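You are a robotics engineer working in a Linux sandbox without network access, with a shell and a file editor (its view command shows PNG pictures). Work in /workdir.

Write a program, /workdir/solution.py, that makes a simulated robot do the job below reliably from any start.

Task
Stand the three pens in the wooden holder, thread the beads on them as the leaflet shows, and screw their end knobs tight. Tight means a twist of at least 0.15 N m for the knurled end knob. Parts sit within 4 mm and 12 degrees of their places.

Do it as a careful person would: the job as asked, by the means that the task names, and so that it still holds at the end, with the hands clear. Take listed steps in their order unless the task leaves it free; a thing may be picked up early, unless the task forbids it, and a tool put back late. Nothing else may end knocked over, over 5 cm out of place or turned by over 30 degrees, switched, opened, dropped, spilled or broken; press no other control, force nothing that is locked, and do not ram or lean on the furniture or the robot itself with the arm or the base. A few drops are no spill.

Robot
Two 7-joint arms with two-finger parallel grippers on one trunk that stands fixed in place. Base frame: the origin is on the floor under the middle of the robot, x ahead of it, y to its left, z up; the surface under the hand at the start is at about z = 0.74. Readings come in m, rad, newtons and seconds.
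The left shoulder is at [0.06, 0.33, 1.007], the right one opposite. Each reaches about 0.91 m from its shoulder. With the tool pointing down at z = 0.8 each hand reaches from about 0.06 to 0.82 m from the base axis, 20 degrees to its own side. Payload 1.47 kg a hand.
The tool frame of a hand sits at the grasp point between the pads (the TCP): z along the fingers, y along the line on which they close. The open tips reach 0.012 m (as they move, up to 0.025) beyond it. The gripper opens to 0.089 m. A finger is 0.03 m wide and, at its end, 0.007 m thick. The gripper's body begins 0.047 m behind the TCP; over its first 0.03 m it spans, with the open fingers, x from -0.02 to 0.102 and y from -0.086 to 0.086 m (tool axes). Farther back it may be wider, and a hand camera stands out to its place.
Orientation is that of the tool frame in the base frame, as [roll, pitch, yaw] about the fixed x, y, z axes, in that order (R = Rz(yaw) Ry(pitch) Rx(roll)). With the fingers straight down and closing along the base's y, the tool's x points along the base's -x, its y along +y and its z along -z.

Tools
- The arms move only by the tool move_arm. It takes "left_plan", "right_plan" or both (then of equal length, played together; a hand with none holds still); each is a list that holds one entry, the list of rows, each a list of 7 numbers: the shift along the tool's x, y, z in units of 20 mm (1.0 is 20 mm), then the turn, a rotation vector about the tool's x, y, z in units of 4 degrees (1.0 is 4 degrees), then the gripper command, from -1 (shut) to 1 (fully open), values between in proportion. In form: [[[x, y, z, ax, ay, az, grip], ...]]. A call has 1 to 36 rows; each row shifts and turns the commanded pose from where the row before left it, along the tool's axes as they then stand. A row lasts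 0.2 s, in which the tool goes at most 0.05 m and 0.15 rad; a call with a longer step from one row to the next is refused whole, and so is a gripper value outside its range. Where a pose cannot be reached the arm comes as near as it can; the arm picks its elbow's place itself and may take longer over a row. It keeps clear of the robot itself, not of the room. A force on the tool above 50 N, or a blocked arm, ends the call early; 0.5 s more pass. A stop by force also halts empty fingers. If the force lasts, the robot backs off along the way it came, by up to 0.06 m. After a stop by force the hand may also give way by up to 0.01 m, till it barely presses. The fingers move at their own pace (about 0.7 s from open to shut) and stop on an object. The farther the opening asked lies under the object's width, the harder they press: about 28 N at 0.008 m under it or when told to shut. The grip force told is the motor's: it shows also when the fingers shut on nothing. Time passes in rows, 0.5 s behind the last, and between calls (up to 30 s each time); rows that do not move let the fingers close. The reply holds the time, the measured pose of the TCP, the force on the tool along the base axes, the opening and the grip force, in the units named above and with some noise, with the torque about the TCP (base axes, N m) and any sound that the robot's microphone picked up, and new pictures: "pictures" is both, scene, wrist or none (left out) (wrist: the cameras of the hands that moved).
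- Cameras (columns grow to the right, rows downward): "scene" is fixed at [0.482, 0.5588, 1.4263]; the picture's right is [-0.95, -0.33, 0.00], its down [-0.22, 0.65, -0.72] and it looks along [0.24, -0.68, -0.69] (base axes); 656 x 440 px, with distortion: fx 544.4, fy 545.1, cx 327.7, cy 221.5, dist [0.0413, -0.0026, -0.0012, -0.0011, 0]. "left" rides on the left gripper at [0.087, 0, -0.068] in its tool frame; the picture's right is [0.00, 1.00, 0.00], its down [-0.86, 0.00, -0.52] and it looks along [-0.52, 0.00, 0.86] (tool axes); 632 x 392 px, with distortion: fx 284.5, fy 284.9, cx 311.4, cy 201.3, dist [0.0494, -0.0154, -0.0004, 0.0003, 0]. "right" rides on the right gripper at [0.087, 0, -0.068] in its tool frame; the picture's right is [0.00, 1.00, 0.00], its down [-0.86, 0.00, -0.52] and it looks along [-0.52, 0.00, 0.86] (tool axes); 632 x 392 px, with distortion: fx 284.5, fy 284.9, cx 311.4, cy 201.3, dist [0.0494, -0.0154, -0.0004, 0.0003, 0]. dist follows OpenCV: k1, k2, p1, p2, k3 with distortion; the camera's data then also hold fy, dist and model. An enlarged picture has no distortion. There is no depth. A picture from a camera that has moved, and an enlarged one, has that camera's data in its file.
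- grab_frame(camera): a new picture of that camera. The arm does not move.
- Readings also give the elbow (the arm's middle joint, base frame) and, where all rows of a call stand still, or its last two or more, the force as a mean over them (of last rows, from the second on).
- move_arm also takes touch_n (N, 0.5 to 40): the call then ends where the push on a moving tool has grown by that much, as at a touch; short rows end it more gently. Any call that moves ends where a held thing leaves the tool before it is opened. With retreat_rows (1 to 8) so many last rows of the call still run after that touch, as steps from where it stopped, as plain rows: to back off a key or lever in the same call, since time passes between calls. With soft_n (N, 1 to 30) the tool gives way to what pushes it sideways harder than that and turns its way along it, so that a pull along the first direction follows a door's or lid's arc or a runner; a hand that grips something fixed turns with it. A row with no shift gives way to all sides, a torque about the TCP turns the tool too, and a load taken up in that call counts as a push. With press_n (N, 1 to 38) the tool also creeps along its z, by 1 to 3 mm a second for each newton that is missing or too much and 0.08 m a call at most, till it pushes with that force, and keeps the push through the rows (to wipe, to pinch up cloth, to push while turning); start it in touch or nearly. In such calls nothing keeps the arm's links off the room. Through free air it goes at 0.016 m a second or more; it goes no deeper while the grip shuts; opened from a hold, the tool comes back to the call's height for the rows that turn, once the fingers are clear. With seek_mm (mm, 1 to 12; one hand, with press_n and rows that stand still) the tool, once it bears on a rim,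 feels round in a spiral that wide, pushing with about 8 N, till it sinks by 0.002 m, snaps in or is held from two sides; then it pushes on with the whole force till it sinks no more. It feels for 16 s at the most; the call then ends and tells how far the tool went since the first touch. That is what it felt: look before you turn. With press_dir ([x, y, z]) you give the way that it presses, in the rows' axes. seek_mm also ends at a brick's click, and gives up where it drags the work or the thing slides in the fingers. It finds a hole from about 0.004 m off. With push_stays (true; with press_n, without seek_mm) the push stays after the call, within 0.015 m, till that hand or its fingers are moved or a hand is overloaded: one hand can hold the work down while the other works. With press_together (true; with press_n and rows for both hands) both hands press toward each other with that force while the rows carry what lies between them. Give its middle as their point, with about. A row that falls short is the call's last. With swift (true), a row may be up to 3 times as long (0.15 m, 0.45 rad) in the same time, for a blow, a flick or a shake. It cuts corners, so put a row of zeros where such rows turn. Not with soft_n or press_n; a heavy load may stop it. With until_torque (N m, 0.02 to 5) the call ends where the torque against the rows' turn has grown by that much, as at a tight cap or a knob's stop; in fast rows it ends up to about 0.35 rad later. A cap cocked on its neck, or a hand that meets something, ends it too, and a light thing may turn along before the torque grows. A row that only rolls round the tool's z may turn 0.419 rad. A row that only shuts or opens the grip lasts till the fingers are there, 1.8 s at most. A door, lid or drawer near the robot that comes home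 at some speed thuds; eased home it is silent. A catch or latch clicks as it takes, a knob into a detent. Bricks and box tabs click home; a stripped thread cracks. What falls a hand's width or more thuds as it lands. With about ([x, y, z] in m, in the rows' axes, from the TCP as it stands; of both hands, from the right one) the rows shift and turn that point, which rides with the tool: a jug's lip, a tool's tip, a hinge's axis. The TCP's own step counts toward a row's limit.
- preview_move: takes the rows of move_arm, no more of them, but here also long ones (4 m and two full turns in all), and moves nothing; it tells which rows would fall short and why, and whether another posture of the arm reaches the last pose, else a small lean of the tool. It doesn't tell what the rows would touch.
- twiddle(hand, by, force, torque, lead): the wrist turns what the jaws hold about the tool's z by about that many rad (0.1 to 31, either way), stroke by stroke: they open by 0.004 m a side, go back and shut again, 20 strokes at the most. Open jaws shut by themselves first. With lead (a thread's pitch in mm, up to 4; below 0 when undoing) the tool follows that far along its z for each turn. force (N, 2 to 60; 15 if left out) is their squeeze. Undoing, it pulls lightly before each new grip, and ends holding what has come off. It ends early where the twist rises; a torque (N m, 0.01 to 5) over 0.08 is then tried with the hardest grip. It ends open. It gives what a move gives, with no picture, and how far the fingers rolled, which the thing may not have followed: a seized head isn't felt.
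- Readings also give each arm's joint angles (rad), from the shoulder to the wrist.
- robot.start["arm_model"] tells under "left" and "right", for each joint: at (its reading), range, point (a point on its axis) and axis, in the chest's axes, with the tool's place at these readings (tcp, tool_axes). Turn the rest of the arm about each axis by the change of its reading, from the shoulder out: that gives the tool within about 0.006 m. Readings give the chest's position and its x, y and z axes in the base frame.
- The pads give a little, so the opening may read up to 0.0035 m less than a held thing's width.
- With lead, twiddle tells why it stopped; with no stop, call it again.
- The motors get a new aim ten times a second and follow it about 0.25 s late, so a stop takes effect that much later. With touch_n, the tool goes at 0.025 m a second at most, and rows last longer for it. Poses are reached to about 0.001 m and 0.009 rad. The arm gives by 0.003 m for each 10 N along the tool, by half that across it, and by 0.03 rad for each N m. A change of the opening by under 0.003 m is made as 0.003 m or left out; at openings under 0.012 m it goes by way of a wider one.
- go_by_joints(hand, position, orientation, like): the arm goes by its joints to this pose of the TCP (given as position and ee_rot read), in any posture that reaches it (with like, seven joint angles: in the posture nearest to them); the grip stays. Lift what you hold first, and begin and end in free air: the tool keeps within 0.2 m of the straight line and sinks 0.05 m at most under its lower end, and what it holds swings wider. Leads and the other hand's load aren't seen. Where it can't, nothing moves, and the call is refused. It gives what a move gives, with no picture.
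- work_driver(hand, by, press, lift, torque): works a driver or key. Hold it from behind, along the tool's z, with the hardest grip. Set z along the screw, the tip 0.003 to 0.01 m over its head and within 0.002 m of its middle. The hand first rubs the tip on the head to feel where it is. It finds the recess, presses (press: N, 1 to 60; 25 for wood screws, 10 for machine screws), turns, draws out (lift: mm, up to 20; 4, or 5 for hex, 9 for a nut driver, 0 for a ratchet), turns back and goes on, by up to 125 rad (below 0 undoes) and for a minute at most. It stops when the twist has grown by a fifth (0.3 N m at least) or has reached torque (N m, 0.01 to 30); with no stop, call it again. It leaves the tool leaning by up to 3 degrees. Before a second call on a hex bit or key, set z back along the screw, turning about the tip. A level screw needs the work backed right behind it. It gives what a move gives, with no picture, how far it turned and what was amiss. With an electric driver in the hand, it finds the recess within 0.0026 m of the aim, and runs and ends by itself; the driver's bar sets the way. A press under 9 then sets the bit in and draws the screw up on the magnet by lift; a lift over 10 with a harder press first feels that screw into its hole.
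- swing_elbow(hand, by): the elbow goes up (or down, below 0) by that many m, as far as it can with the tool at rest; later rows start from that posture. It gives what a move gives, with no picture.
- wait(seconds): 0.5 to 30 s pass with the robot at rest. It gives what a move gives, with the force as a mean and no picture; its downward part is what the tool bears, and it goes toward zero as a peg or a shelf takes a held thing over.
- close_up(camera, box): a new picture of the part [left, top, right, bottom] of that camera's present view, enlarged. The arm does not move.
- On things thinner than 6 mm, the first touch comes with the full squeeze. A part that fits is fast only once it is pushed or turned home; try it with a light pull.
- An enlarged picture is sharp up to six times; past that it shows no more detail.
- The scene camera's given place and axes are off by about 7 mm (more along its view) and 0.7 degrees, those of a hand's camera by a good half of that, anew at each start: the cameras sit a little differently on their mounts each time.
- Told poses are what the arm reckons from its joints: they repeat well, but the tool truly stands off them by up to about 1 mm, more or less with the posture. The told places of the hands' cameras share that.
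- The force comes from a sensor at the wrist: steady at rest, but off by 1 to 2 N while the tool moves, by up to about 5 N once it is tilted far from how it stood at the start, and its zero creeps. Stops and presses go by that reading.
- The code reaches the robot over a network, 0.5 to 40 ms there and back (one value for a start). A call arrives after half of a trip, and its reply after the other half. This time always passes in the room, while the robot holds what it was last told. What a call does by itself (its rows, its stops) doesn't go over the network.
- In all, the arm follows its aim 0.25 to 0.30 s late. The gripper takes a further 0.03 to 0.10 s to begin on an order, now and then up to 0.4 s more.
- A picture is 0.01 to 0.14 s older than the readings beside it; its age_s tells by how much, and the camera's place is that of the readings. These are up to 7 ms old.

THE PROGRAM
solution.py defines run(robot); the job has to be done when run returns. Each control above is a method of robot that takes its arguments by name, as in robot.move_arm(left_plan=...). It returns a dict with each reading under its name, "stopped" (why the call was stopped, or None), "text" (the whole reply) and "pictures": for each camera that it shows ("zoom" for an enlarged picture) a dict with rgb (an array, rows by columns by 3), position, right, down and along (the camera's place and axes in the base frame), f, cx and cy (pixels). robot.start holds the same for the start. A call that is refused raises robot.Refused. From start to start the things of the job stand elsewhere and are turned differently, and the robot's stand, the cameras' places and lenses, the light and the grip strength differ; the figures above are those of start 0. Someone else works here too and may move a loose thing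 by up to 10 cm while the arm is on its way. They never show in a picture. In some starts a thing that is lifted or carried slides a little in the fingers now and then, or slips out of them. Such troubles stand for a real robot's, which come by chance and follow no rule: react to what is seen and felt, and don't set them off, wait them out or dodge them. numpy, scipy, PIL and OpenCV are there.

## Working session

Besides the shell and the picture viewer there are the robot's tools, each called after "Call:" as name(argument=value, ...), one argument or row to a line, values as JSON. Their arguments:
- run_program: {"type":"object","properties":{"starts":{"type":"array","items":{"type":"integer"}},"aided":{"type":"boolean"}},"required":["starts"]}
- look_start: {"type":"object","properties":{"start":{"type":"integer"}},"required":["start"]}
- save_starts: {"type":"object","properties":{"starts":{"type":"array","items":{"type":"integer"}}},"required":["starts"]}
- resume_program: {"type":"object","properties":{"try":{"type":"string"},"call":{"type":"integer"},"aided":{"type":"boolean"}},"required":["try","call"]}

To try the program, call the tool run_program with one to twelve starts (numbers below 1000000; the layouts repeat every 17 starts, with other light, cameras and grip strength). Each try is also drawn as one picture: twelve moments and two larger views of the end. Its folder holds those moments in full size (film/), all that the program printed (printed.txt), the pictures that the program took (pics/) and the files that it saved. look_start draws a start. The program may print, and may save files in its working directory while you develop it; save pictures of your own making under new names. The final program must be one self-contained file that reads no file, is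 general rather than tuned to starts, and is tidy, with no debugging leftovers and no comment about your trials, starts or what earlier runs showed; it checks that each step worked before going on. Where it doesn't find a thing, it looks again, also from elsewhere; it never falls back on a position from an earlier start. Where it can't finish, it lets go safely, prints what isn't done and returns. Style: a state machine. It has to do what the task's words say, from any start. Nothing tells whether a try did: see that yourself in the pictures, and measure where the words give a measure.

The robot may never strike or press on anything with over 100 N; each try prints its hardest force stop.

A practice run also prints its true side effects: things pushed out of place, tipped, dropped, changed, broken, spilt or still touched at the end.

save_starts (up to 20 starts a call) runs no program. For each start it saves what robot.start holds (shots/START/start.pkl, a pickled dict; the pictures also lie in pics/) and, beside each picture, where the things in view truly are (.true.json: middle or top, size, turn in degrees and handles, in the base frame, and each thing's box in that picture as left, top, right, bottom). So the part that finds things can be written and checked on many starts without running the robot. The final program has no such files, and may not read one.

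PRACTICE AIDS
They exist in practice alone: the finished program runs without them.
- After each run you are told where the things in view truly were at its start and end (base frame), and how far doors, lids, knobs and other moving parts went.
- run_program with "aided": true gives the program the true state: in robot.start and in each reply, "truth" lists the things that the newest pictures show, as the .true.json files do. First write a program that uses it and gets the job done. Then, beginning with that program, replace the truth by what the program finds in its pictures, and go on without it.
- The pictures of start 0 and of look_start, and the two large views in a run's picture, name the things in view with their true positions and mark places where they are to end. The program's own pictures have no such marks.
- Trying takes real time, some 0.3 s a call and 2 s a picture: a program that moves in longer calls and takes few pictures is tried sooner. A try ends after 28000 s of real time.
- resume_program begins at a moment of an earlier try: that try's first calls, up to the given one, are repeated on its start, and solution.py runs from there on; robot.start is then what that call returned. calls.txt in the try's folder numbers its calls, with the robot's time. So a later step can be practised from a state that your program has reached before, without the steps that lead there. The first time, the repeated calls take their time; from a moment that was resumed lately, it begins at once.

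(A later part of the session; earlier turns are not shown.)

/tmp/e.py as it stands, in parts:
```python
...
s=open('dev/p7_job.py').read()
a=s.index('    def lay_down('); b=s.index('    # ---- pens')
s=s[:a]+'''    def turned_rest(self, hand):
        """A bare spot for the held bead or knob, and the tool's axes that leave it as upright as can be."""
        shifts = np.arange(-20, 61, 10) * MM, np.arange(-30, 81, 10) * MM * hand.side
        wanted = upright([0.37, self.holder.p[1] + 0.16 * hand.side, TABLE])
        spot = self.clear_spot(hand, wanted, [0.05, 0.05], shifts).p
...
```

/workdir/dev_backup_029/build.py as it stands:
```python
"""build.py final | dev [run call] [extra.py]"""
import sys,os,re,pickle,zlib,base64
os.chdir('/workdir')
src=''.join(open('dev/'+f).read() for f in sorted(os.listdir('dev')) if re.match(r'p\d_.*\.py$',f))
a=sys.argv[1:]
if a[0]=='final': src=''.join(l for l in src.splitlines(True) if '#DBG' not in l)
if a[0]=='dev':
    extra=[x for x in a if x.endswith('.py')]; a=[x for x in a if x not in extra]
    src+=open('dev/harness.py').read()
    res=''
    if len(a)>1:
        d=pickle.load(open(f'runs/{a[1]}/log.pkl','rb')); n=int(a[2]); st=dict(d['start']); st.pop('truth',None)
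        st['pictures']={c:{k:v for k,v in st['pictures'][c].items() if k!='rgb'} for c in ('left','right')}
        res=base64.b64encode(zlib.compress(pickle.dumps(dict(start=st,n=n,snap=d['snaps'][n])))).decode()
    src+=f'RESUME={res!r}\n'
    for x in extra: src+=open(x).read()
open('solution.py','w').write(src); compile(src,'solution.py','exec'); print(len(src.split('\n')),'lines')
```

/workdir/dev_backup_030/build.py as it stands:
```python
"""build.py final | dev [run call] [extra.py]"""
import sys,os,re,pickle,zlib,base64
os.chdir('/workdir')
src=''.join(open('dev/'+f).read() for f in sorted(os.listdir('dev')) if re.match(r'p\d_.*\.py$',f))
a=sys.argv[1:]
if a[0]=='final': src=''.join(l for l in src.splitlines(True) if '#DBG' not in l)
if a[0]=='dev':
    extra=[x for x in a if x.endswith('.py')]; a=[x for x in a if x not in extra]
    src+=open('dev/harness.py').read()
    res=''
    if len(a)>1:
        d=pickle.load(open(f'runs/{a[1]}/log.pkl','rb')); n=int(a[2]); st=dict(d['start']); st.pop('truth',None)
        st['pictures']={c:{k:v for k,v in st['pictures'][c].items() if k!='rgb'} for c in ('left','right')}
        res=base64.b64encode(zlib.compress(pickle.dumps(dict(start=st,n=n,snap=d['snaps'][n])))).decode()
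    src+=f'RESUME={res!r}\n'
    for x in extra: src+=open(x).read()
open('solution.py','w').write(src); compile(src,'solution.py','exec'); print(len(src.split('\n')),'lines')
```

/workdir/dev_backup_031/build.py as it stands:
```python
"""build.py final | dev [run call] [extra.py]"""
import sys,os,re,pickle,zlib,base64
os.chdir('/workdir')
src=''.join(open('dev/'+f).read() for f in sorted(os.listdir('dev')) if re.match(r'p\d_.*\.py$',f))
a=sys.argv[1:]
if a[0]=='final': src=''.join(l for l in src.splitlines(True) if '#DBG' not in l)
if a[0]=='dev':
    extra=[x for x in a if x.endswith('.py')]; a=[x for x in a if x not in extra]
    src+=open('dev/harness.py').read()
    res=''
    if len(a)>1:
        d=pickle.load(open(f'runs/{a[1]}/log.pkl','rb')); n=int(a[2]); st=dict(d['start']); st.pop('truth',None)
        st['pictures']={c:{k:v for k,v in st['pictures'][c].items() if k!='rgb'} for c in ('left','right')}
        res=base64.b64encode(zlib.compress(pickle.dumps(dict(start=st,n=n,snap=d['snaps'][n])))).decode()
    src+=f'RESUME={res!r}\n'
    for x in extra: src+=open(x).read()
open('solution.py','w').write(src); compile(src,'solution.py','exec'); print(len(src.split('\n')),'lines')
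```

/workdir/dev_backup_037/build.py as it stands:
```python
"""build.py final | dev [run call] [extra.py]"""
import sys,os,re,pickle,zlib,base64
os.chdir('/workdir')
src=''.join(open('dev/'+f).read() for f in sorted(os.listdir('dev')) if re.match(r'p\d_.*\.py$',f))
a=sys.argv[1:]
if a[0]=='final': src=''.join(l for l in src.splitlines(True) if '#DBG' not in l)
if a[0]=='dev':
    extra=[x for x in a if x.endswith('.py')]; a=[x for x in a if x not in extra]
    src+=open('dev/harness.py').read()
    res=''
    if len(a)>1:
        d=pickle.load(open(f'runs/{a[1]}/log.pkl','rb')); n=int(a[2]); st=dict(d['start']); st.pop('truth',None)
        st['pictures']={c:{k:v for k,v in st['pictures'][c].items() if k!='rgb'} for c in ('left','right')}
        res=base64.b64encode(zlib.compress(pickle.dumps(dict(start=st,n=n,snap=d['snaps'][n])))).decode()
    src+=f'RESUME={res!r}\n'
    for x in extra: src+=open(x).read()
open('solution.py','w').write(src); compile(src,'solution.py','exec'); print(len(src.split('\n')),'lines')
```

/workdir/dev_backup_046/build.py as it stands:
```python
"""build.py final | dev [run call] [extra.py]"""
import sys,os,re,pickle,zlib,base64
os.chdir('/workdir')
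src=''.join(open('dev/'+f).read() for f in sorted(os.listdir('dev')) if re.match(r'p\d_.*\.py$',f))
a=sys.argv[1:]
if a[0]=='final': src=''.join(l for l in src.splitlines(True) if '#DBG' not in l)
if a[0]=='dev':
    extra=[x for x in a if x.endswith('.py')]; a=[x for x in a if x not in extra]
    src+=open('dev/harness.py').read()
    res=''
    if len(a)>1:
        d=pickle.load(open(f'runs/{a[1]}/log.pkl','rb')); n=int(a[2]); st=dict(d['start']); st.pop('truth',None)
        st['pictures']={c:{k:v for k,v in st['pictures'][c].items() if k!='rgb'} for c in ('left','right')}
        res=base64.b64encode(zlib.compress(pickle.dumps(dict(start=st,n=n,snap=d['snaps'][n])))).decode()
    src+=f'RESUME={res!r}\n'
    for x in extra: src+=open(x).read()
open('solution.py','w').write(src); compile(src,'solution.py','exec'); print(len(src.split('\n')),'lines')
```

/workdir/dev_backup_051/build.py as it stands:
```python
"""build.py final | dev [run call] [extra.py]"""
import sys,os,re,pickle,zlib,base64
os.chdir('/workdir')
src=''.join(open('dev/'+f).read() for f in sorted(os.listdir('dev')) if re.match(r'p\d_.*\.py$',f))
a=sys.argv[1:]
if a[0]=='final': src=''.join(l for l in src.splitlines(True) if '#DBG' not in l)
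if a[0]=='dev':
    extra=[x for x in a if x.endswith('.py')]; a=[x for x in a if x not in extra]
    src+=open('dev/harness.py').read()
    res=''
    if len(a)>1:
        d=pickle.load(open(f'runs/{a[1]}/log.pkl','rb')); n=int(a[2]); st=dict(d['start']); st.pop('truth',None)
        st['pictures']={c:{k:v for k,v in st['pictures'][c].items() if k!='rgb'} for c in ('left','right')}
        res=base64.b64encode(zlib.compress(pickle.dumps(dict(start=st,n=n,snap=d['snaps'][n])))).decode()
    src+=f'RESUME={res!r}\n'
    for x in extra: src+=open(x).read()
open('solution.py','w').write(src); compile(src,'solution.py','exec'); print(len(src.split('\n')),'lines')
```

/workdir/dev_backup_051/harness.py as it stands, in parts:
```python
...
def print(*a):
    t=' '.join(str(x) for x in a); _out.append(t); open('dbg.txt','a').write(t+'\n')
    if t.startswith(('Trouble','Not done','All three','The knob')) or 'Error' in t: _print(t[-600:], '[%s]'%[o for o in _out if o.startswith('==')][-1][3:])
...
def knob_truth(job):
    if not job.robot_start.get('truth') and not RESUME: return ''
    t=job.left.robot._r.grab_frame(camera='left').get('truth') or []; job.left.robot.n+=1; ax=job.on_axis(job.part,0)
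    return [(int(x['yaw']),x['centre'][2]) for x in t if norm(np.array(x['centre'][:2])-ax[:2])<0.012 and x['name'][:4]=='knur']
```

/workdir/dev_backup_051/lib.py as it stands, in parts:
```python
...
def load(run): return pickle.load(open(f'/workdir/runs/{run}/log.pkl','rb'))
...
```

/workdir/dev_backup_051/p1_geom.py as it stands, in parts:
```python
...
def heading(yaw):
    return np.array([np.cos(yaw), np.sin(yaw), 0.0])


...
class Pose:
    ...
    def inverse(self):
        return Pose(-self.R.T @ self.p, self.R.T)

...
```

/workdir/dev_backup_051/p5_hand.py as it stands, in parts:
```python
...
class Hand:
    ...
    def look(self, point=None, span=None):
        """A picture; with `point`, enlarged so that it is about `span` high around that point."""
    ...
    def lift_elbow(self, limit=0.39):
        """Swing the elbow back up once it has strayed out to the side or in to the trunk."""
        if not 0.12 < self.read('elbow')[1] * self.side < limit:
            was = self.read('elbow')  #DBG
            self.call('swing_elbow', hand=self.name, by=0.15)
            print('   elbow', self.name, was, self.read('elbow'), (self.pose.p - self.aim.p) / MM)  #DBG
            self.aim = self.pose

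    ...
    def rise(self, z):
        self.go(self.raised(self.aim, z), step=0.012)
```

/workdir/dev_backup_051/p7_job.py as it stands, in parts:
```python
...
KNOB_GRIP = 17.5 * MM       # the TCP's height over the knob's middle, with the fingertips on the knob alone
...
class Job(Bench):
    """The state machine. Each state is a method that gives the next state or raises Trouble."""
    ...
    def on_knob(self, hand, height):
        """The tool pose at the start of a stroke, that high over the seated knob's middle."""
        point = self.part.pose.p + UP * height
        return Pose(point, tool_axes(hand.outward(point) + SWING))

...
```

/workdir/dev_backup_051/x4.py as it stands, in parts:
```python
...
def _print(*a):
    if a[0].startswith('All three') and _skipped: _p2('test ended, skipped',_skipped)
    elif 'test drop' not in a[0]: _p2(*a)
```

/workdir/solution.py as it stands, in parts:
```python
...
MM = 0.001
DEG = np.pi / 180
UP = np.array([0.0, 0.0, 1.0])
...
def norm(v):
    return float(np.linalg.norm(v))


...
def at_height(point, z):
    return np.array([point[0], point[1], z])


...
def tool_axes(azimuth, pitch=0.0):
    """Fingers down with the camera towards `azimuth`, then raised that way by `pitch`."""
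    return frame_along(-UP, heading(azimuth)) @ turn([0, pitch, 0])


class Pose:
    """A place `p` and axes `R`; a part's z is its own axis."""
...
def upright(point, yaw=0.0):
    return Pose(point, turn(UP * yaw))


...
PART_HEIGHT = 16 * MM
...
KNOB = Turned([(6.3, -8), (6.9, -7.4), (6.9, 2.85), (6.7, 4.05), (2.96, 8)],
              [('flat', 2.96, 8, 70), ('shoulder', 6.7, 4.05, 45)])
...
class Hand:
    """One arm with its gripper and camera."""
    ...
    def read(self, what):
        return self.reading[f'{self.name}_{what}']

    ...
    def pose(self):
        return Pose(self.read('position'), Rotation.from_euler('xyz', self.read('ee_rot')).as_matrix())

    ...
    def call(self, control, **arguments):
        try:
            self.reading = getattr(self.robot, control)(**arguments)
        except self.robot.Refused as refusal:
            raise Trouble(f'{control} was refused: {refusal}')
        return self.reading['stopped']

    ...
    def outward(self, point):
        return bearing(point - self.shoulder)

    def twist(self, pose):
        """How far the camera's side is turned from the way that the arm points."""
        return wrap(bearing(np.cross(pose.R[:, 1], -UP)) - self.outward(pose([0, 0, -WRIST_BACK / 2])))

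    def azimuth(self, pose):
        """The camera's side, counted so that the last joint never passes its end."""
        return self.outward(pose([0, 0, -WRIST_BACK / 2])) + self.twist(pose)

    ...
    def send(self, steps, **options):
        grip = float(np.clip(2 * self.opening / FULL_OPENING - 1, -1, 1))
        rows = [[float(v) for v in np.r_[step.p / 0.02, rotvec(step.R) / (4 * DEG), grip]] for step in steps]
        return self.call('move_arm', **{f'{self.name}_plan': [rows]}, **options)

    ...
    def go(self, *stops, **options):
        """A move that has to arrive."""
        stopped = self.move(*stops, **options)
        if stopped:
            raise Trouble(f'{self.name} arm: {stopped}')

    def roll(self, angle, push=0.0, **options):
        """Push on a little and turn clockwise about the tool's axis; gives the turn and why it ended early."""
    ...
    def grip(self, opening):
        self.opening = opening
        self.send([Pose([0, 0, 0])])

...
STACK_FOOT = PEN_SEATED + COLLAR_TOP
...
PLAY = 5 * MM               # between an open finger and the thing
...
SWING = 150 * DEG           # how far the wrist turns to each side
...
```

```bash
cd /workdir && cat > dev/q0.py <<'EOF'
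np.set_printoptions(precision=3, suppress=True, linewidth=200)
class Rig:
    def __init__(s, robot):
        s.robot=robot
        import pickle,zlib,base64
        st=pickle.loads(zlib.decompress(base64.b64decode(START)))
        for c in ('left','right'): st['pictures'][c]['rgb']=np.zeros((392,632,3),np.uint8)
        class R:
            start=st; Refused=robot.Refused
            def __getattr__(_,n): return getattr(robot,n)
        r=R(); s.L,s.R=Hand(r,'left'),Hand(r,'right')
        w=robot.wait(seconds=0.5)
        for h in (s.L,s.R): h.reading=w; h.aim=h.pose
        s.L.opening=2*(KNOB.radius+PLAY); s.R.opening=0
        s.seat=STACK_FOOT+3.5*PART_HEIGHT; s.p=at_height(s.L.pose.p,s.seat)
    def yaw(s):
        t=s.robot.grab_frame(camera='left').get('truth') or []
        near={x['name'][:6]:int(x['yaw']) for x in t if norm(np.array(x['centre'][:2])-s.p[:2])<0.012}
        return near
    def at(s,h,off=SWING): 
        p=s.p+UP*h*MM; return Pose(p,tool_axes(s.L.outward(p)+off))
    def take(s,h):
        L=s.L; L.roll(L.twist(L.aim)-SWING); L.go(s.at(h),step=0.004,touch_n=6); L.grip(0)
    def turn(s,angle,step,push=0.0,**o):
        L=s.L; before=L.azimuth(L.pose); n=int(np.ceil(abs(angle)*DEG/step))
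        st=L.send([Pose(UP*push*MM)]+[upright([0,0,0],angle*DEG/n)]*n,**o); L.aim=L.pose
        return '%d %s T %.2f/%.2f Fz %.1f w %.1f g %.1f'%(round((before-L.azimuth(L.pose))/DEG),'STOP' if st and 'torque' in st else (st or '-')[:60],L.read('ft_torque')[2],L.reading['right_ft_torque'][2],L.read('contact_force')[2],L.width/MM,L.read('grasp_force'))
    def free(s): s.L.grip(2*(KNOB.radius+PLAY))
    def stroke(s,h,angle,step,push=0.5,**o):
        s.take(h); t=s.turn(angle,step,push,**o); s.free(); print('h',h,'step',step,o,t,s.yaw())
EOF
cat > dev/q1.py <<'EOF'
def run(robot):
    g=Rig(robot); L=g.L
    print(g.p,g.yaw(),L.reading['right_ft_torque'])
    for h in (14.5,14,13.5): g.stroke(h,300,0.41,until_torque=0.16)
    for h in (14,13.5,13,12.5): g.stroke(h,120,0.41)
    for T in (0.13,0.15,0.17): g.stroke(14,30,0.04,until_torque=T)
    for T in (0.13,0.15,0.17): g.stroke(17.5,30,0.04,until_torque=T)
    for h in (14,17.5):
        g.take(h); L.call('twiddle',hand='left',by=4.0,force=60,torque=0.3); L.aim=L.pose; L.opening=0.024
        print('twiddle',h,[l for l in L.reading['text'].split('\n') if not l.startswith(('left','right_','chest','clock'))],g.yaw())
    for h in (14,17.5,14): g.stroke(h,200,1.2,swift=True) if False else None
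    for h in (14,17.5,14):
        try: g.stroke(h,200,0.9,swift=True)
        except Trouble as e: print(e); g.free()
EOF
cat > dev/qb.py <<'EOF'
"""qb.py RUNWITHLOG q1.py : standalone rig build"""
import sys,os,re,pickle,zlib,base64
os.chdir('/workdir')
src=''.join(open('dev/'+f).read() for f in sorted(os.listdir('dev')) if re.match(r'p\d_.*\.py$',f))
src=''.join(l for l in src.splitlines(True) if '#DBG' not in l)
st=dict(pickle.load(open(sys.argv[1],'rb'))); st.pop('truth',None)
st['pictures']={c:{k:v for k,v in st['pictures'][c].items() if k!='rgb'} for c in ('left','right')}
src+='START=%r\n'%base64.b64encode(zlib.compress(pickle.dumps(st))).decode()
for x in ['dev/q0.py']+sys.argv[2:]: src+=open(x).read()
open('solution.py','w').write(src); compile(src,'solution.py','exec')
EOF
ls shots | head -30; python dev/qb.py shots/4/start.pkl dev/q1.py; tail -3 solution.py
```

```text
0
1
10
11
12
13
14
15
16
2
3
4
5
6
7
8
9
    for h in (14,17.5,14):
        try: g.stroke(h,200,0.9,swift=True)
        except Trouble as e: print(e); g.free()
```

Call:
resume_program(
  try="051_start3013",
  call=451,
  aided=true,
)

```text
start 3013: the program ran to its end; ended at 758 s after 103 calls; force stops 0; side effects: beading pen pink is still touched; picture: runs/052_start3013/film.png
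truly, at the start (base frame, m): wooden pen holder middle [0.662, 0.021, 0.761], turned 88.0 degrees; pink bead pen middle [0.65, 0.226, 0.758], turned -2.0 degrees; white round bead middle [0.637, -0.208, 0.752], turned -89.0 degrees; red flower bead middle [0.575, -0.118, 0.752], turned -89.0 degrees; yellow round bead middle [0.697, -0.253, 0.752], turned -89.0 degrees; teal bead pen middle [0.648, 0.17, 0.758], turned -2.0 degrees; orange round bead middle [0.577, -0.255, 0.752], turned -89.0 degrees; white flower bead middle [0.696, -0.162, 0.752], turned -89.0 degrees; blue round bead middle [0.635, -0.116, 0.752], turned -89.0 degrees; purple bead pen middle [0.652, 0.282, 0.758], turned -2.0 degrees; green round bead middle [0.576, -0.163, 0.752], turned -89.0 degrees; yellow flower bead middle [0.637, -0.255, 0.752], turned -89.0 degrees; pink round bead middle [0.695, -0.115, 0.752], turned -89.0 degrees; knurled end knob middle [0.55, 0.286, 0.752], turned 88.0 degrees; knurled end knob middle [0.548, 0.23, 0.752], turned 88.0 degrees; knurled end knob middle [0.546, 0.174, 0.752], turned 88.0 degrees
truly, at the end (base frame, m): wooden pen holder middle [0.413, 0.019, 0.761], turned 16.0 degrees; pink bead pen middle [0.359, 0.003, 0.816], turned -105.0 degrees; white round bead middle [0.359, 0.003, 0.84], turned -55.0 degrees; red flower bead middle [0.359, 0.003, 0.856], turned -140.0 degrees; yellow round bead middle [0.359, 0.003, 0.872], turned -37.0 degrees; teal bead pen middle [0.414, 0.018, 0.816], turned -104.0 degrees; orange round bead middle [0.414, 0.018, 0.84], turned -77.0 degrees; white flower bead middle [0.414, 0.018, 0.856], turned -74.0 degrees; blue round bead middle [0.414, 0.017, 0.872], turned -173.0 degrees; purple bead pen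 middle [0.467, 0.036, 0.816], turned -104.0 degrees; green round bead middle [0.466, 0.036, 0.84], turned -82.0 degrees; yellow flower bead middle [0.467, 0.036, 0.856], turned -74.0 degrees; pink round bead middle [0.466, 0.037, 0.872], turned -157.0 degrees; knurled end knob middle [0.359, 0.003, 0.888], turned 101.0 degrees; knurled end knob middle [0.548, 0.23, 0.752], turned 88.0 degrees; knurled end knob middle [0.546, 0.174, 0.752], turned 88.0 degrees
'yellow': -24, 'knurle': 30} [0.11, 0.02, -0.11]
h 14.5 step 0.41 {'until_torque': 0.16} 216 STOP T -0.05/-0.03 Fz 1.5 w 13.7 g 27.4 {'pink b': -103, 'white ': -52, 'red fl': -133, 'yellow': -28, 'knurle': -155}
h 14 step 0.41 {'until_torque': 0.16} 110 STOP T -0.08/-0.05 Fz 1.5 w 13.7 g 27.7 {'pink b': -103, 'white ': -53, 'red fl': -135, 'yellow': -31, 'knurle': 112}
h 13.5 step 0.41 {'until_torque': 0.16} 19 STOP T -0.09/-0.03 Fz 1.5 w 13.7 g 27.7 {'pink b': -104, 'white ': -53, 'red fl': -136, 'yellow': -31, 'knurle': 122}
h 14 step 0.41 {} 120 - T 0.07/-0.21 Fz 2.8 w 13.7 g 27.9 {'pink b': -104, 'white ': -53, 'red fl': -137, 'yellow': -32, 'knurle': 101}
h 13.5 step 0.41 {} 120 - T 0.07/-0.23 Fz 4.9 w 13.7 g 27.8 {'pink b': -104, 'white ': -53, 'red fl': -137, 'yellow': -33, 'knurle': 101}
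h 13 step 0.41 {} 120 - T 0.07/-0.25 Fz 5.8 w 13.7 g 28.6 {'pink b': -104, 'white ': -53, 'red fl': -138, 'yellow': -33, 'knurle': 101}
h 12.5 step 0.41 {} 120 - T 0.06/-0.21 Fz 9.9 w 13.7 g 28.0 {'pink b': -104, 'white ': -54, 'red fl': -139, 'yellow': -35, 'knurle': 101}
h 14 step 0.04 {'until_torque': 0.13} 1 STOP T -0.10/-0.02 Fz 1.3 w 17.7 g 28.1 {'pink b': -104, 'white ': -54, 'red fl': -139, 'yellow': -35, 'knurle': 102}
h 14 step 0.04 {'until_torque': 0.15} 30 - T 0.08/-0.22 Fz 3.3 w 13.7 g 27.8 {'pink b': -104, 'white ': -54, 'red fl': -140, 'yellow': -35, 'knurle': 101}
h 14 step 0.04 {'until_torque': 0.17} 30 - T 0.08/-0.23 Fz 3.5 w 13.7 g 27.4 {'pink b': -104, 'white ': -54, 'red fl': -140, 'yellow': -36, 'knurle': 101}
h 17.5 step 0.04 {'until_torque': 0.13} 12 STOP T -0.10/-0.02 Fz 1.1 w 13.7 g 28.1 {'pink b': -105, 'white ': -54, 'red fl': -140, 'yellow': -36, 'knurle': 100}
h 17.5 step 0.04 {'until_torque': 0.15} 30 - T 0.08/-0.22 Fz 0.6 w 13.7 g 27.8 {'pink b': -105, 'white ': -54, 'red fl': -140, 'yellow': -36, 'knurle': 100}
h 17.5 step 0.04 {'until_torque': 0.17} 30 - T 0.08/-0.23 Fz 4.1 w 13.7 g 28.5 {'pink b': -105, 'white ': -55, 'red fl': -140, 'yellow': -36, 'knurle': 100}
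twiddle 14 ['fingers rolled: 3.997', 'strokes: 2'] {'pink b': -105, 'white ': -55, 'red fl': -141, 'yellow': -37, 'knurle': 100}
twiddle 17.5 ['fingers rolled: 3.997', 'strokes: 2'] {'pink b': -105, 'white ': -55, 'red fl': -141, 'yellow': -37, 'knurle': 100}
move_arm was refused: row 2 steps farther than a row can; nothing moved
move_arm was refused: row 2 steps farther than a row can; nothing moved
move_arm was refused: row 2 steps farther than a row can; nothing moved
```

```bash
cd /workdir && cat > dev/q2.py <<'EOF'
def run(robot):
    g=Rig(robot); L=g.L
    for h in (14.5,14): g.stroke(h,300,0.41)
    g.stroke(14,100,0.41)
    az=-74*DEG; w=at_height(g.p,0.92)-0.13*heading(az)
    L.roll(L.twist(L.aim)); L.rise(0.95); L.go(Pose(at_height(w,0.95),tool_axes(az))); L.lift_elbow(0.37); L.go(Pose(w,tool_axes(az,45*DEG))); L.lift_elbow(0.41)
    L.opening=0.028
    def side(a,depth,pitch=88,dz=9.5):
        ax=tool_axes(az+a*DEG,pitch*DEG); return Pose(g.p+UP*dz*MM-depth*MM*ax[:,2],ax)
    L.go(Pose(w,side(0,0).R),side(0,45))
    for depth in (0,-8,12):
        for T,step in ((0.14,0.04),(0.18,0.04),(0.24,0.04),(0.32,0.04)):
            L.go(side(12,depth),step=0.005,touch_n=6); L.grip(0); w0=L.width
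            poses=[side(a,depth) for a in np.arange(12,-12.1,-step/DEG)]
            b=L.azimuth(L.pose)
            st=L.send([a.inverse()*c for a,c in zip(poses,poses[1:])],until_torque=T); L.aim=L.pose
            t=L.read('ft_torque'),L.reading['right_ft_torque'],L.read('contact_force'); turned=round((b-L.azimuth(L.pose))/DEG)
            L.grip(0.026)
            print('side',depth,T,turned,st and st[20:60],t,w0,g.yaw())
            if not st: break
    L.look()
EOF
python dev/qb.py shots/4/start.pkl dev/q2.py
```

```text
(no output)
```

Call:
resume_program(
  try="051_start3013",
  call=451,
  aided=true,
)

```text
start 3013: the program ran to its end; ended at 691 s after 51 calls; force stops 0; side effects: beading pen pink is still touched; picture: runs/053_start3013/film.png
truly, at the start (base frame, m): wooden pen holder middle [0.662, 0.021, 0.761], turned 88.0 degrees; pink bead pen middle [0.65, 0.226, 0.758], turned -2.0 degrees; white round bead middle [0.637, -0.208, 0.752], turned -89.0 degrees; red flower bead middle [0.575, -0.118, 0.752], turned -89.0 degrees; yellow round bead middle [0.697, -0.253, 0.752], turned -89.0 degrees; teal bead pen middle [0.648, 0.17, 0.758], turned -2.0 degrees; orange round bead middle [0.577, -0.255, 0.752], turned -89.0 degrees; white flower bead middle [0.696, -0.162, 0.752], turned -89.0 degrees; blue round bead middle [0.635, -0.116, 0.752], turned -89.0 degrees; purple bead pen middle [0.652, 0.282, 0.758], turned -2.0 degrees; green round bead middle [0.576, -0.163, 0.752], turned -89.0 degrees; yellow flower bead middle [0.637, -0.255, 0.752], turned -89.0 degrees; pink round bead middle [0.695, -0.115, 0.752], turned -89.0 degrees; knurled end knob middle [0.55, 0.286, 0.752], turned 88.0 degrees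; knurled end knob middle [0.548, 0.23, 0.752], turned 88.0 degrees; knurled end knob middle [0.546, 0.174, 0.752], turned 88.0 degrees
truly, at the end (base frame, m): wooden pen holder middle [0.413, 0.019, 0.761], turned 16.0 degrees; pink bead pen middle [0.359, 0.003, 0.816], turned -104.0 degrees; white round bead middle [0.359, 0.003, 0.84], turned -53.0 degrees; red flower bead middle [0.359, 0.003, 0.856], turned -135.0 degrees; yellow round bead middle [0.359, 0.003, 0.872], turned -31.0 degrees; teal bead pen middle [0.414, 0.019, 0.816], turned -104.0 degrees; orange round bead middle [0.414, 0.019, 0.84], turned -77.0 degrees; white flower bead middle [0.415, 0.018, 0.856], turned -74.0 degrees; blue round bead middle [0.415, 0.018, 0.872], turned -173.0 degrees; purple bead pen middle [0.467, 0.035, 0.816], turned -104.0 degrees; green round bead middle [0.466, 0.035, 0.84], turned -82.0 degrees; yellow flower bead middle [0.467, 0.036, 0.856], turned -74.0 degrees; pink round bead middle [0.466, 0.037, 0.872], turned -157.0 degrees; knurled end knob middle [0.359, 0.003, 0.888], turned 101.0 degrees; knurled end knob middle [0.548, 0.23, 0.752], turned 88.0 degrees; knurled end knob middle [0.546, 0.174, 0.752], turned 88.0 degrees
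h 14.5 step 0.41 {} 300 - T 0.06/-0.19 Fz 1.3 w 13.7 g 27.5 {'pink b': -103, 'white ': -52, 'red fl': -133, 'yellow': -29, 'knurle': 133}
h 14 step 0.41 {} 300 - T 0.07/-0.20 Fz 2.9 w 13.7 g 27.4 {'pink b': -103, 'white ': -52, 'red fl': -134, 'yellow': -30, 'knurle': 102}
h 14 step 0.41 {} 100 - T 0.11/-0.22 Fz 2.2 w 13.7 g 27.7 {'pink b': -103, 'white ': -52, 'red fl': -135, 'yellow': -30, 'knurle': 102}
side 0 0.14 23 None ([0.12, -0.08, 0.08], [-0.1, 0.08, -0.22], [-0.5, -0.4, 0.8]) 0.0137 {'pink b': -103, 'white ': -52, 'red fl': -135, 'yellow': -30, 'knurle': 102}
side -8 0.14 3 ft hand): the torque grew by the amount  ([0.06, 0.03, -0.23], [0.1, 0.03, 0.0], [-0.2, 1.2, 0.7]) 0.0131 {'pink b': -104, 'white ': -53, 'red fl': -135, 'yellow': -30, 'knurle': 102}
side -8 0.18 23 None ([0.05, 0.02, 0.14], [-0.04, -0.04, -0.25], [0.0, -0.1, 1.0]) 0.0131 {'pink b': -104, 'white ': -53, 'red fl': -135, 'yellow': -31, 'knurle': 101}
side 12 0.14 17 ft hand): the torque grew by the amount  ([0.02, -0.03, -0.02], [0.15, -0.05, -0.07], [0.8, 1.3, 0.6]) 0.0137 {'pink b': -104, 'white ': -53, 'red fl': -135, 'yellow': -31, 'knurle': 101}
side 12 0.18 23 None ([0.02, -0.05, 0.09], [-0.18, 0.08, -0.25], [-1.0, -1.3, 1.0]) 0.0137 {'pink b': -104, 'white ': -53, 'red fl': -135, 'yellow': -31, 'knurle': 101}
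```

```bash
cd /workdir && cat > dev/q3.py <<'EOF'
_init=Job.__init__
def init(self,robot):
    _init(self,robot)
    for p in self.parts: p.done = p.name not in ('pink pen','knob of the pink pen')
Job.__init__=init
Job.off_the_beads=lambda s,h,p:0.0
def tighten_knob(self):
    L=self.left
    def turn_(angle,step,**o):
        before=L.azimuth(L.pose); n=int(np.ceil(abs(angle)*DEG/step))
        st=L.send([upright([0,0,0],angle*DEG/n)]*n,**o); L.aim=L.pose
        return '%d %s T %.2f/%.2f Fz %.1f w %.1f'%(round((before-L.azimuth(L.pose))/DEG),'STOP' if st and 'torque' in st else (st or '-')[:60],L.read('ft_torque')[2],L.reading['right_ft_torque'][2],L.read('contact_force')[2],L.width/MM)
    def take():
        L.roll(L.twist(L.aim)-100*DEG); L.go(self.on_knob(L,KNOB_GRIP)*upright([0,0,0],50*DEG),step=0.004,touch_n=6); L.grip(0)
    def free(): L.grip(0.024)
    _print('snug',knob_truth(self))
    take()
    for k in range(10): _print('fwd',turn_(8,0.04),knob_truth(self))
    free(); _print(knob_truth(self))
    for T in (0.06,0.09,0.12,0.15): take(); t=turn_(30,0.04,until_torque=T); free(); _print('fwd',T,t,knob_truth(self))
    take(); t=turn_(150,0.41); free(); _print('fast',t,knob_truth(self))
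    take(); t=turn_(150,0.41); free(); _print('fast',t,knob_truth(self))
    for T in (0.03,0.06,0.09,0.12,0.15): take(); t=turn_(-20,0.04,until_torque=T); free(); _print('undo',T,t,knob_truth(self))
    take()
    for k in range(6): _print('undo',turn_(-10,0.04),knob_truth(self))
    free()
    return None
Job.tighten_knob=tighten_knob
EOF
python dev/build.py dev dev/q3.py
```

```text
2234 lines
```

Call:
run_program(
  starts=[4],
  aided=true,
)

```text
start 4: the program ran to its end; ended at 350 s after 266 calls; force stops 0; side effects: beading pen pink is still touched; picture: runs/054_start4/film.png
truly, at the start (base frame, m): wooden pen holder middle [0.662, 0.021, 0.761], turned 88.0 degrees; pink bead pen middle [0.65, 0.226, 0.758], turned -2.0 degrees; white round bead middle [0.637, -0.208, 0.752], turned -89.0 degrees; red flower bead middle [0.575, -0.118, 0.752], turned -89.0 degrees; yellow round bead middle [0.697, -0.253, 0.752], turned -89.0 degrees; teal bead pen middle [0.648, 0.17, 0.758], turned -2.0 degrees; orange round bead middle [0.577, -0.255, 0.752], turned -89.0 degrees; white flower bead middle [0.696, -0.162, 0.752], turned -89.0 degrees; blue round bead middle [0.635, -0.116, 0.752], turned -89.0 degrees; purple bead pen middle [0.652, 0.282, 0.758], turned -2.0 degrees; green round bead middle [0.576, -0.163, 0.752], turned -89.0 degrees; yellow flower bead middle [0.637, -0.255, 0.752], turned -89.0 degrees; pink round bead middle [0.695, -0.115, 0.752], turned -89.0 degrees; knurled end knob middle [0.55, 0.286, 0.752], turned 88.0 degrees; knurled end knob middle [0.548, 0.23, 0.752], turned 88.0 degrees; knurled end knob middle [0.546, 0.174, 0.752], turned 88.0 degrees
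truly, at the end (base frame, m): wooden pen holder middle [0.415, 0.019, 0.761], turned 17.0 degrees; pink bead pen middle [0.361, 0.002, 0.816], turned -104.0 degrees; white round bead middle [0.637, -0.208, 0.752], turned -89.0 degrees; red flower bead middle [0.575, -0.118, 0.752], turned -89.0 degrees; yellow round bead middle [0.697, -0.253, 0.752], turned -89.0 degrees; teal bead pen middle [0.648, 0.17, 0.758], turned 9.0 degrees; orange round bead middle [0.577, -0.255, 0.752], turned -89.0 degrees; white flower bead middle [0.696, -0.162, 0.752], turned -89.0 degrees; blue round bead middle [0.635, -0.116, 0.752], turned -89.0 degrees; purple bead pen middle [0.652, 0.282, 0.758], turned 9.0 degrees; green round bead middle [0.576, -0.163, 0.752], turned -89.0 degrees; yellow flower bead middle [0.637, -0.255, 0.752], turned -89.0 degrees; pink round bead middle [0.695, -0.115, 0.752], turned -89.0 degrees; knurled end knob middle [0.362, 0.002, 0.888], turned -133.0 degrees; knurled end knob middle [0.548, 0.23, 0.752], turned 88.0 degrees; knurled end knob middle [0.546, 0.174, 0.752], turned 88.0 degrees
snug [(141, 0.888)]
fwd 8 - T 0.10/-0.28 Fz 0.0 w 13.9 [(133, 0.888)]
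fwd 8 - T 0.12/-0.30 Fz 0.3 w 13.9 [(125, 0.888)]
fwd 8 - T 0.13/-0.33 Fz 0.2 w 13.9 [(121, 0.888)]
fwd 8 - T 0.14/-0.35 Fz 0.0 w 13.7 [(121, 0.888)]
fwd 8 - T 0.15/-0.34 Fz 0.0 w 13.9 [(121, 0.888)]
fwd 8 - T 0.10/-0.30 Fz -0.2 w 13.7 [(121, 0.888)]
fwd 8 - T 0.10/-0.29 Fz 0.0 w 13.7 [(121, 0.888)]
fwd 8 - T 0.13/-0.30 Fz 0.0 w 13.7 [(121, 0.888)]
fwd 8 - T 0.13/-0.30 Fz 0.3 w 13.7 [(121, 0.888)]
fwd 8 - T 0.15/-0.36 Fz -0.1 w 13.7 [(121, 0.888)]
[(121, 0.888)]
fwd 0.06 1 STOP T -0.07/-0.14 Fz -0.1 w 13.9 [(122, 0.888)]
fwd 0.09 1 STOP T -0.04/-0.14 Fz 0.3 w 13.9 [(122, 0.888)]
fwd 0.12 3 STOP T -0.09/-0.09 Fz -0.1 w 13.9 [(122, 0.888)]
fwd 0.15 30 - T 0.12/-0.31 Fz 0.0 w 13.7 [(121, 0.888)]
fast 150 - T 0.11/-0.30 Fz 0.2 w 13.9 [(121, 0.888)]
fast 150 - T 0.12/-0.31 Fz -0.1 w 13.7 [(121, 0.888)]
undo 0.03 -1 STOP T 0.08/-0.26 Fz -0.2 w 13.9 [(123, 0.888)]
undo 0.06 -1 STOP T 0.08/-0.30 Fz -0.2 w 13.9 [(125, 0.888)]
undo 0.09 -1 STOP T 0.07/-0.24 Fz -0.1 w 13.9 [(127, 0.888)]
undo 0.12 -20 - T -0.02/-0.21 Fz -0.1 w 13.9 [(147, 0.888)]
undo 0.15 -20 - T 0.01/-0.19 Fz 0.0 w 13.9 [(167, 0.888)]
undo -10 - T -0.01/-0.20 Fz 0.1 w 13.9 [(177, 0.888)]
undo -10 - T 0.01/-0.20 Fz 0.3 w 13.9 [(-173, 0.888)]
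undo -10 - T 0.00/-0.22 Fz 0.3 w 13.9 [(-163, 0.888)]
undo -10 - T 0.00/-0.19 Fz 0.1 w 13.9 [(-153, 0.888)]
undo -10 - T -0.01/-0.19 Fz 0.3 w 13.9 [(-143, 0.888)]
undo -10 - T 0.00/-0.20 Fz 0.3 w 13.9 [(-133, 0.888)]
```

```bash
cd /workdir && grep "^==" runs/054_start4/dbg.txt | tail -4; grep stroke runs/054_start4/dbg.txt | cut -c1-200; grep -h "keeper\|stroke" runs/03[0-8]*/dbg.txt | grep stroke | awk '{for(i=1;i<=NF;i++) if($i ~ /^2[0-9]\.[0-9]$|^3[0-9]\.[0-9]$/) g=$i; print int(g)}' | sort | uniq -c
python - <<'EOF'
s=open('/workdir/dev/q3.py').read()
a=s.index("    _print('snug'"); b=s.index("    return None\nJob.tighten")
open('/workdir/dev/q4.py','w').write(s[:a]+'''    for op in (12.5,11,9,7,0):
        take(); turn_(-50,0.2); free()
        L.grip(op*MM); g=L.read('grasp_force')
        t=turn_(110,0.06); free(); _print('opening',op,g,t,knob_truth(self))
    for f in (8,12,16,20,24):
        take(); turn_(-50,0.2); free()
        L.call('twiddle',hand='left',by=2.0,force=f); L.aim=L.pose; L.opening=0.024
        _print('twiddle',f,[l for l in L.reading['text'].split('\\n') if not l.startswith(('left','right_','chest','clock'))],knob_truth(self))
    take(); turn_(-50,0.2)
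    for k in range(14): _print('fwd',turn_(4,0.04),knob_truth(self))
    free(); take()
    for k in range(8):
        st=L.send([Pose(UP*MM*1.5)]); L.aim=L.pose; _print('down',st,L.pose.p[2],L.read('contact_force'))
        if abs(L.read('contact_force')[2])>38: break
    free()
'''+s[b:])
EOF
```

```text
== 99 start_knob knob of the pink pen t=150
== 111 hold_pen knob of the pink pen t=169
== 119 run_down knob of the pink pen t=187
== 162 tighten_knob knob of the pink pen t=257
   stroke 20.2 0.09 turned 300 8.4 None w 0.0137 0.0137 z 19.8 0.01 [0.0, 0.6, 0.0] 27.7 [(1, 0.891)]
   stroke 19.8 0.09 turned 300 13.6 None w 0.0137 0.0137 z 19.3 0.01 [0.6, 1.6, -0.1] 28.3 [(61, 0.891)]
   stroke 19.4 0.09 turned 300 18.8 None w 0.0137 0.0137 z 18.9 0.01 [0.3, 1.6, -0.1] 27.3 [(121, 0.89)]
   stroke 19.0 0.09 turned 300 24.1 None w 0.0139 0.0137 z 18.7 0.01 [0.6, 1.2, 0.0] 28.2 [(-179, 0.889)]
   stroke 18.6 0.09 turned 300 29.3 None w 0.0137 0.0137 z 18.2 0.0 [1.0, 0.2, 0.2] 27.3 [(-119, 0.889)]
   stroke 18.2 0.09 turned 300 34.6 None w 0.0137 0.0137 z 18.1 0.02 [0.9, 0.4, 0.0] 27.7 [(-59, 0.888)]
   stroke 17.8 0.09 turned 176 37.6 ): the torque grew by the amount w 0.0137 0.0137 z 18.0 -0.06 [0.7, -1.1, 0.3] 28.3 [(141, 0.888)]
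    347 27
    249 28
```

```bash
cd /workdir && python dev/build.py dev 054_start4 162 dev/q4.py
```

```text
2238 lines
```

Call:
resume_program(
  try="054_start4",
  call=162,
  aided=true,
)

```text
start 4: the program ran to its end; ended at 430 s after 126 calls; force stops 0; side effects: beading pen pink is still touched; picture: runs/055_start4/film.png
truly, at the start (base frame, m): wooden pen holder middle [0.662, 0.021, 0.761], turned 88.0 degrees; pink bead pen middle [0.65, 0.226, 0.758], turned -2.0 degrees; white round bead middle [0.637, -0.208, 0.752], turned -89.0 degrees; red flower bead middle [0.575, -0.118, 0.752], turned -89.0 degrees; yellow round bead middle [0.697, -0.253, 0.752], turned -89.0 degrees; teal bead pen middle [0.648, 0.17, 0.758], turned -2.0 degrees; orange round bead middle [0.577, -0.255, 0.752], turned -89.0 degrees; white flower bead middle [0.696, -0.162, 0.752], turned -89.0 degrees; blue round bead middle [0.635, -0.116, 0.752], turned -89.0 degrees; purple bead pen middle [0.652, 0.282, 0.758], turned -2.0 degrees; green round bead middle [0.576, -0.163, 0.752], turned -89.0 degrees; yellow flower bead middle [0.637, -0.255, 0.752], turned -89.0 degrees; pink round bead middle [0.695, -0.115, 0.752], turned -89.0 degrees; knurled end knob middle [0.55, 0.286, 0.752], turned 88.0 degrees; knurled end knob middle [0.548, 0.23, 0.752], turned 88.0 degrees; knurled end knob middle [0.546, 0.174, 0.752], turned 88.0 degrees
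truly, at the end (base frame, m): wooden pen holder middle [0.415, 0.019, 0.761], turned 17.0 degrees; pink bead pen middle [0.361, 0.002, 0.816], turned -104.0 degrees; white round bead middle [0.637, -0.208, 0.752], turned -89.0 degrees; red flower bead middle [0.575, -0.118, 0.752], turned -89.0 degrees; yellow round bead middle [0.697, -0.253, 0.752], turned -89.0 degrees; teal bead pen middle [0.648, 0.17, 0.758], turned 9.0 degrees; orange round bead middle [0.577, -0.255, 0.752], turned -89.0 degrees; white flower bead middle [0.696, -0.162, 0.752], turned -89.0 degrees; blue round bead middle [0.635, -0.116, 0.752], turned -89.0 degrees; purple bead pen middle [0.652, 0.282, 0.758], turned 9.0 degrees; green round bead middle [0.576, -0.163, 0.752], turned -89.0 degrees; yellow flower bead middle [0.637, -0.255, 0.752], turned -89.0 degrees; pink round bead middle [0.695, -0.115, 0.752], turned -89.0 degrees; knurled end knob middle [0.361, 0.002, 0.888], turned 122.0 degrees; knurled end knob middle [0.548, 0.23, 0.752], turned 88.0 degrees; knurled end knob middle [0.546, 0.174, 0.752], turned 88.0 degrees
opening 12.5 17.4 110 - T 0.07/-0.27 Fz 0.0 w 13.7 [(129, 0.888)]
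opening 11 17.8 110 - T 0.07/-0.26 Fz 0.0 w 13.9 [(130, 0.888)]
opening 9 17.8 110 - T 0.08/-0.28 Fz -0.2 w 13.9 [(129, 0.888)]
opening 7 18.2 110 - T 0.07/-0.27 Fz -0.1 w 13.7 [(129, 0.888)]
opening 0 27.9 110 - T 0.12/-0.32 Fz -0.2 w 13.9 [(122, 0.888)]
twiddle 8 ['fingers rolled: 2.007', 'strokes: 2'] [(122, 0.888)]
twiddle 12 ['fingers rolled: 2.007', 'strokes: 2'] [(122, 0.888)]
twiddle 16 ['fingers rolled: 2.007', 'strokes: 2'] [(122, 0.888)]
twiddle 20 ['fingers rolled: 2.007', 'strokes: 2'] [(122, 0.888)]
twiddle 24 ['fingers rolled: 2.007', 'strokes: 2'] [(122, 0.888)]
fwd 4 - T 0.02/-0.17 Fz 2.9 w 13.9 [(167, 0.888)]
fwd 4 - T 0.02/-0.18 Fz 3.1 w 13.9 [(162, 0.888)]
fwd 4 - T 0.02/-0.17 Fz 2.9 w 13.9 [(158, 0.888)]
fwd 4 - T 0.02/-0.18 Fz 3.0 w 13.9 [(154, 0.888)]
fwd 4 - T 0.01/-0.15 Fz 3.3 w 13.9 [(150, 0.888)]
fwd 4 - T 0.04/-0.17 Fz 3.2 w 13.9 [(147, 0.888)]
fwd 4 - T 0.06/-0.21 Fz 3.4 w 13.9 [(142, 0.888)]
fwd 4 - T 0.06/-0.22 Fz 3.4 w 13.9 [(139, 0.888)]
fwd 4 - T 0.09/-0.27 Fz 3.4 w 13.9 [(135, 0.888)]
fwd 4 - T 0.10/-0.26 Fz 3.2 w 13.9 [(131, 0.888)]
fwd 4 - T 0.12/-0.29 Fz 3.4 w 13.9 [(127, 0.888)]
fwd 4 - T 0.12/-0.29 Fz 3.2 w 13.9 [(123, 0.888)]
fwd 4 - T 0.11/-0.26 Fz 3.5 w 13.9 [(121, 0.888)]
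fwd 4 - T 0.08/-0.24 Fz 0.9 w 13.9 [(121, 0.888)]
down None 0.9051 [0.2, 0.0, 2.8]
down None 0.9051 [-0.6, 0.7, 6.8]
down None 0.9049 [-1.3, 1.5, 8.9]
down None 0.9049 [-2.6, 1.9, 12.3]
down None 0.9049 [-2.1, 3.5, 14.3]
down None 0.9048 [-3.5, 3.8, 17.6]
down None 0.9047 [-3.5, 4.2, 19.2]
down None 0.9024 [-2.7, 3.3, 17.2]
```

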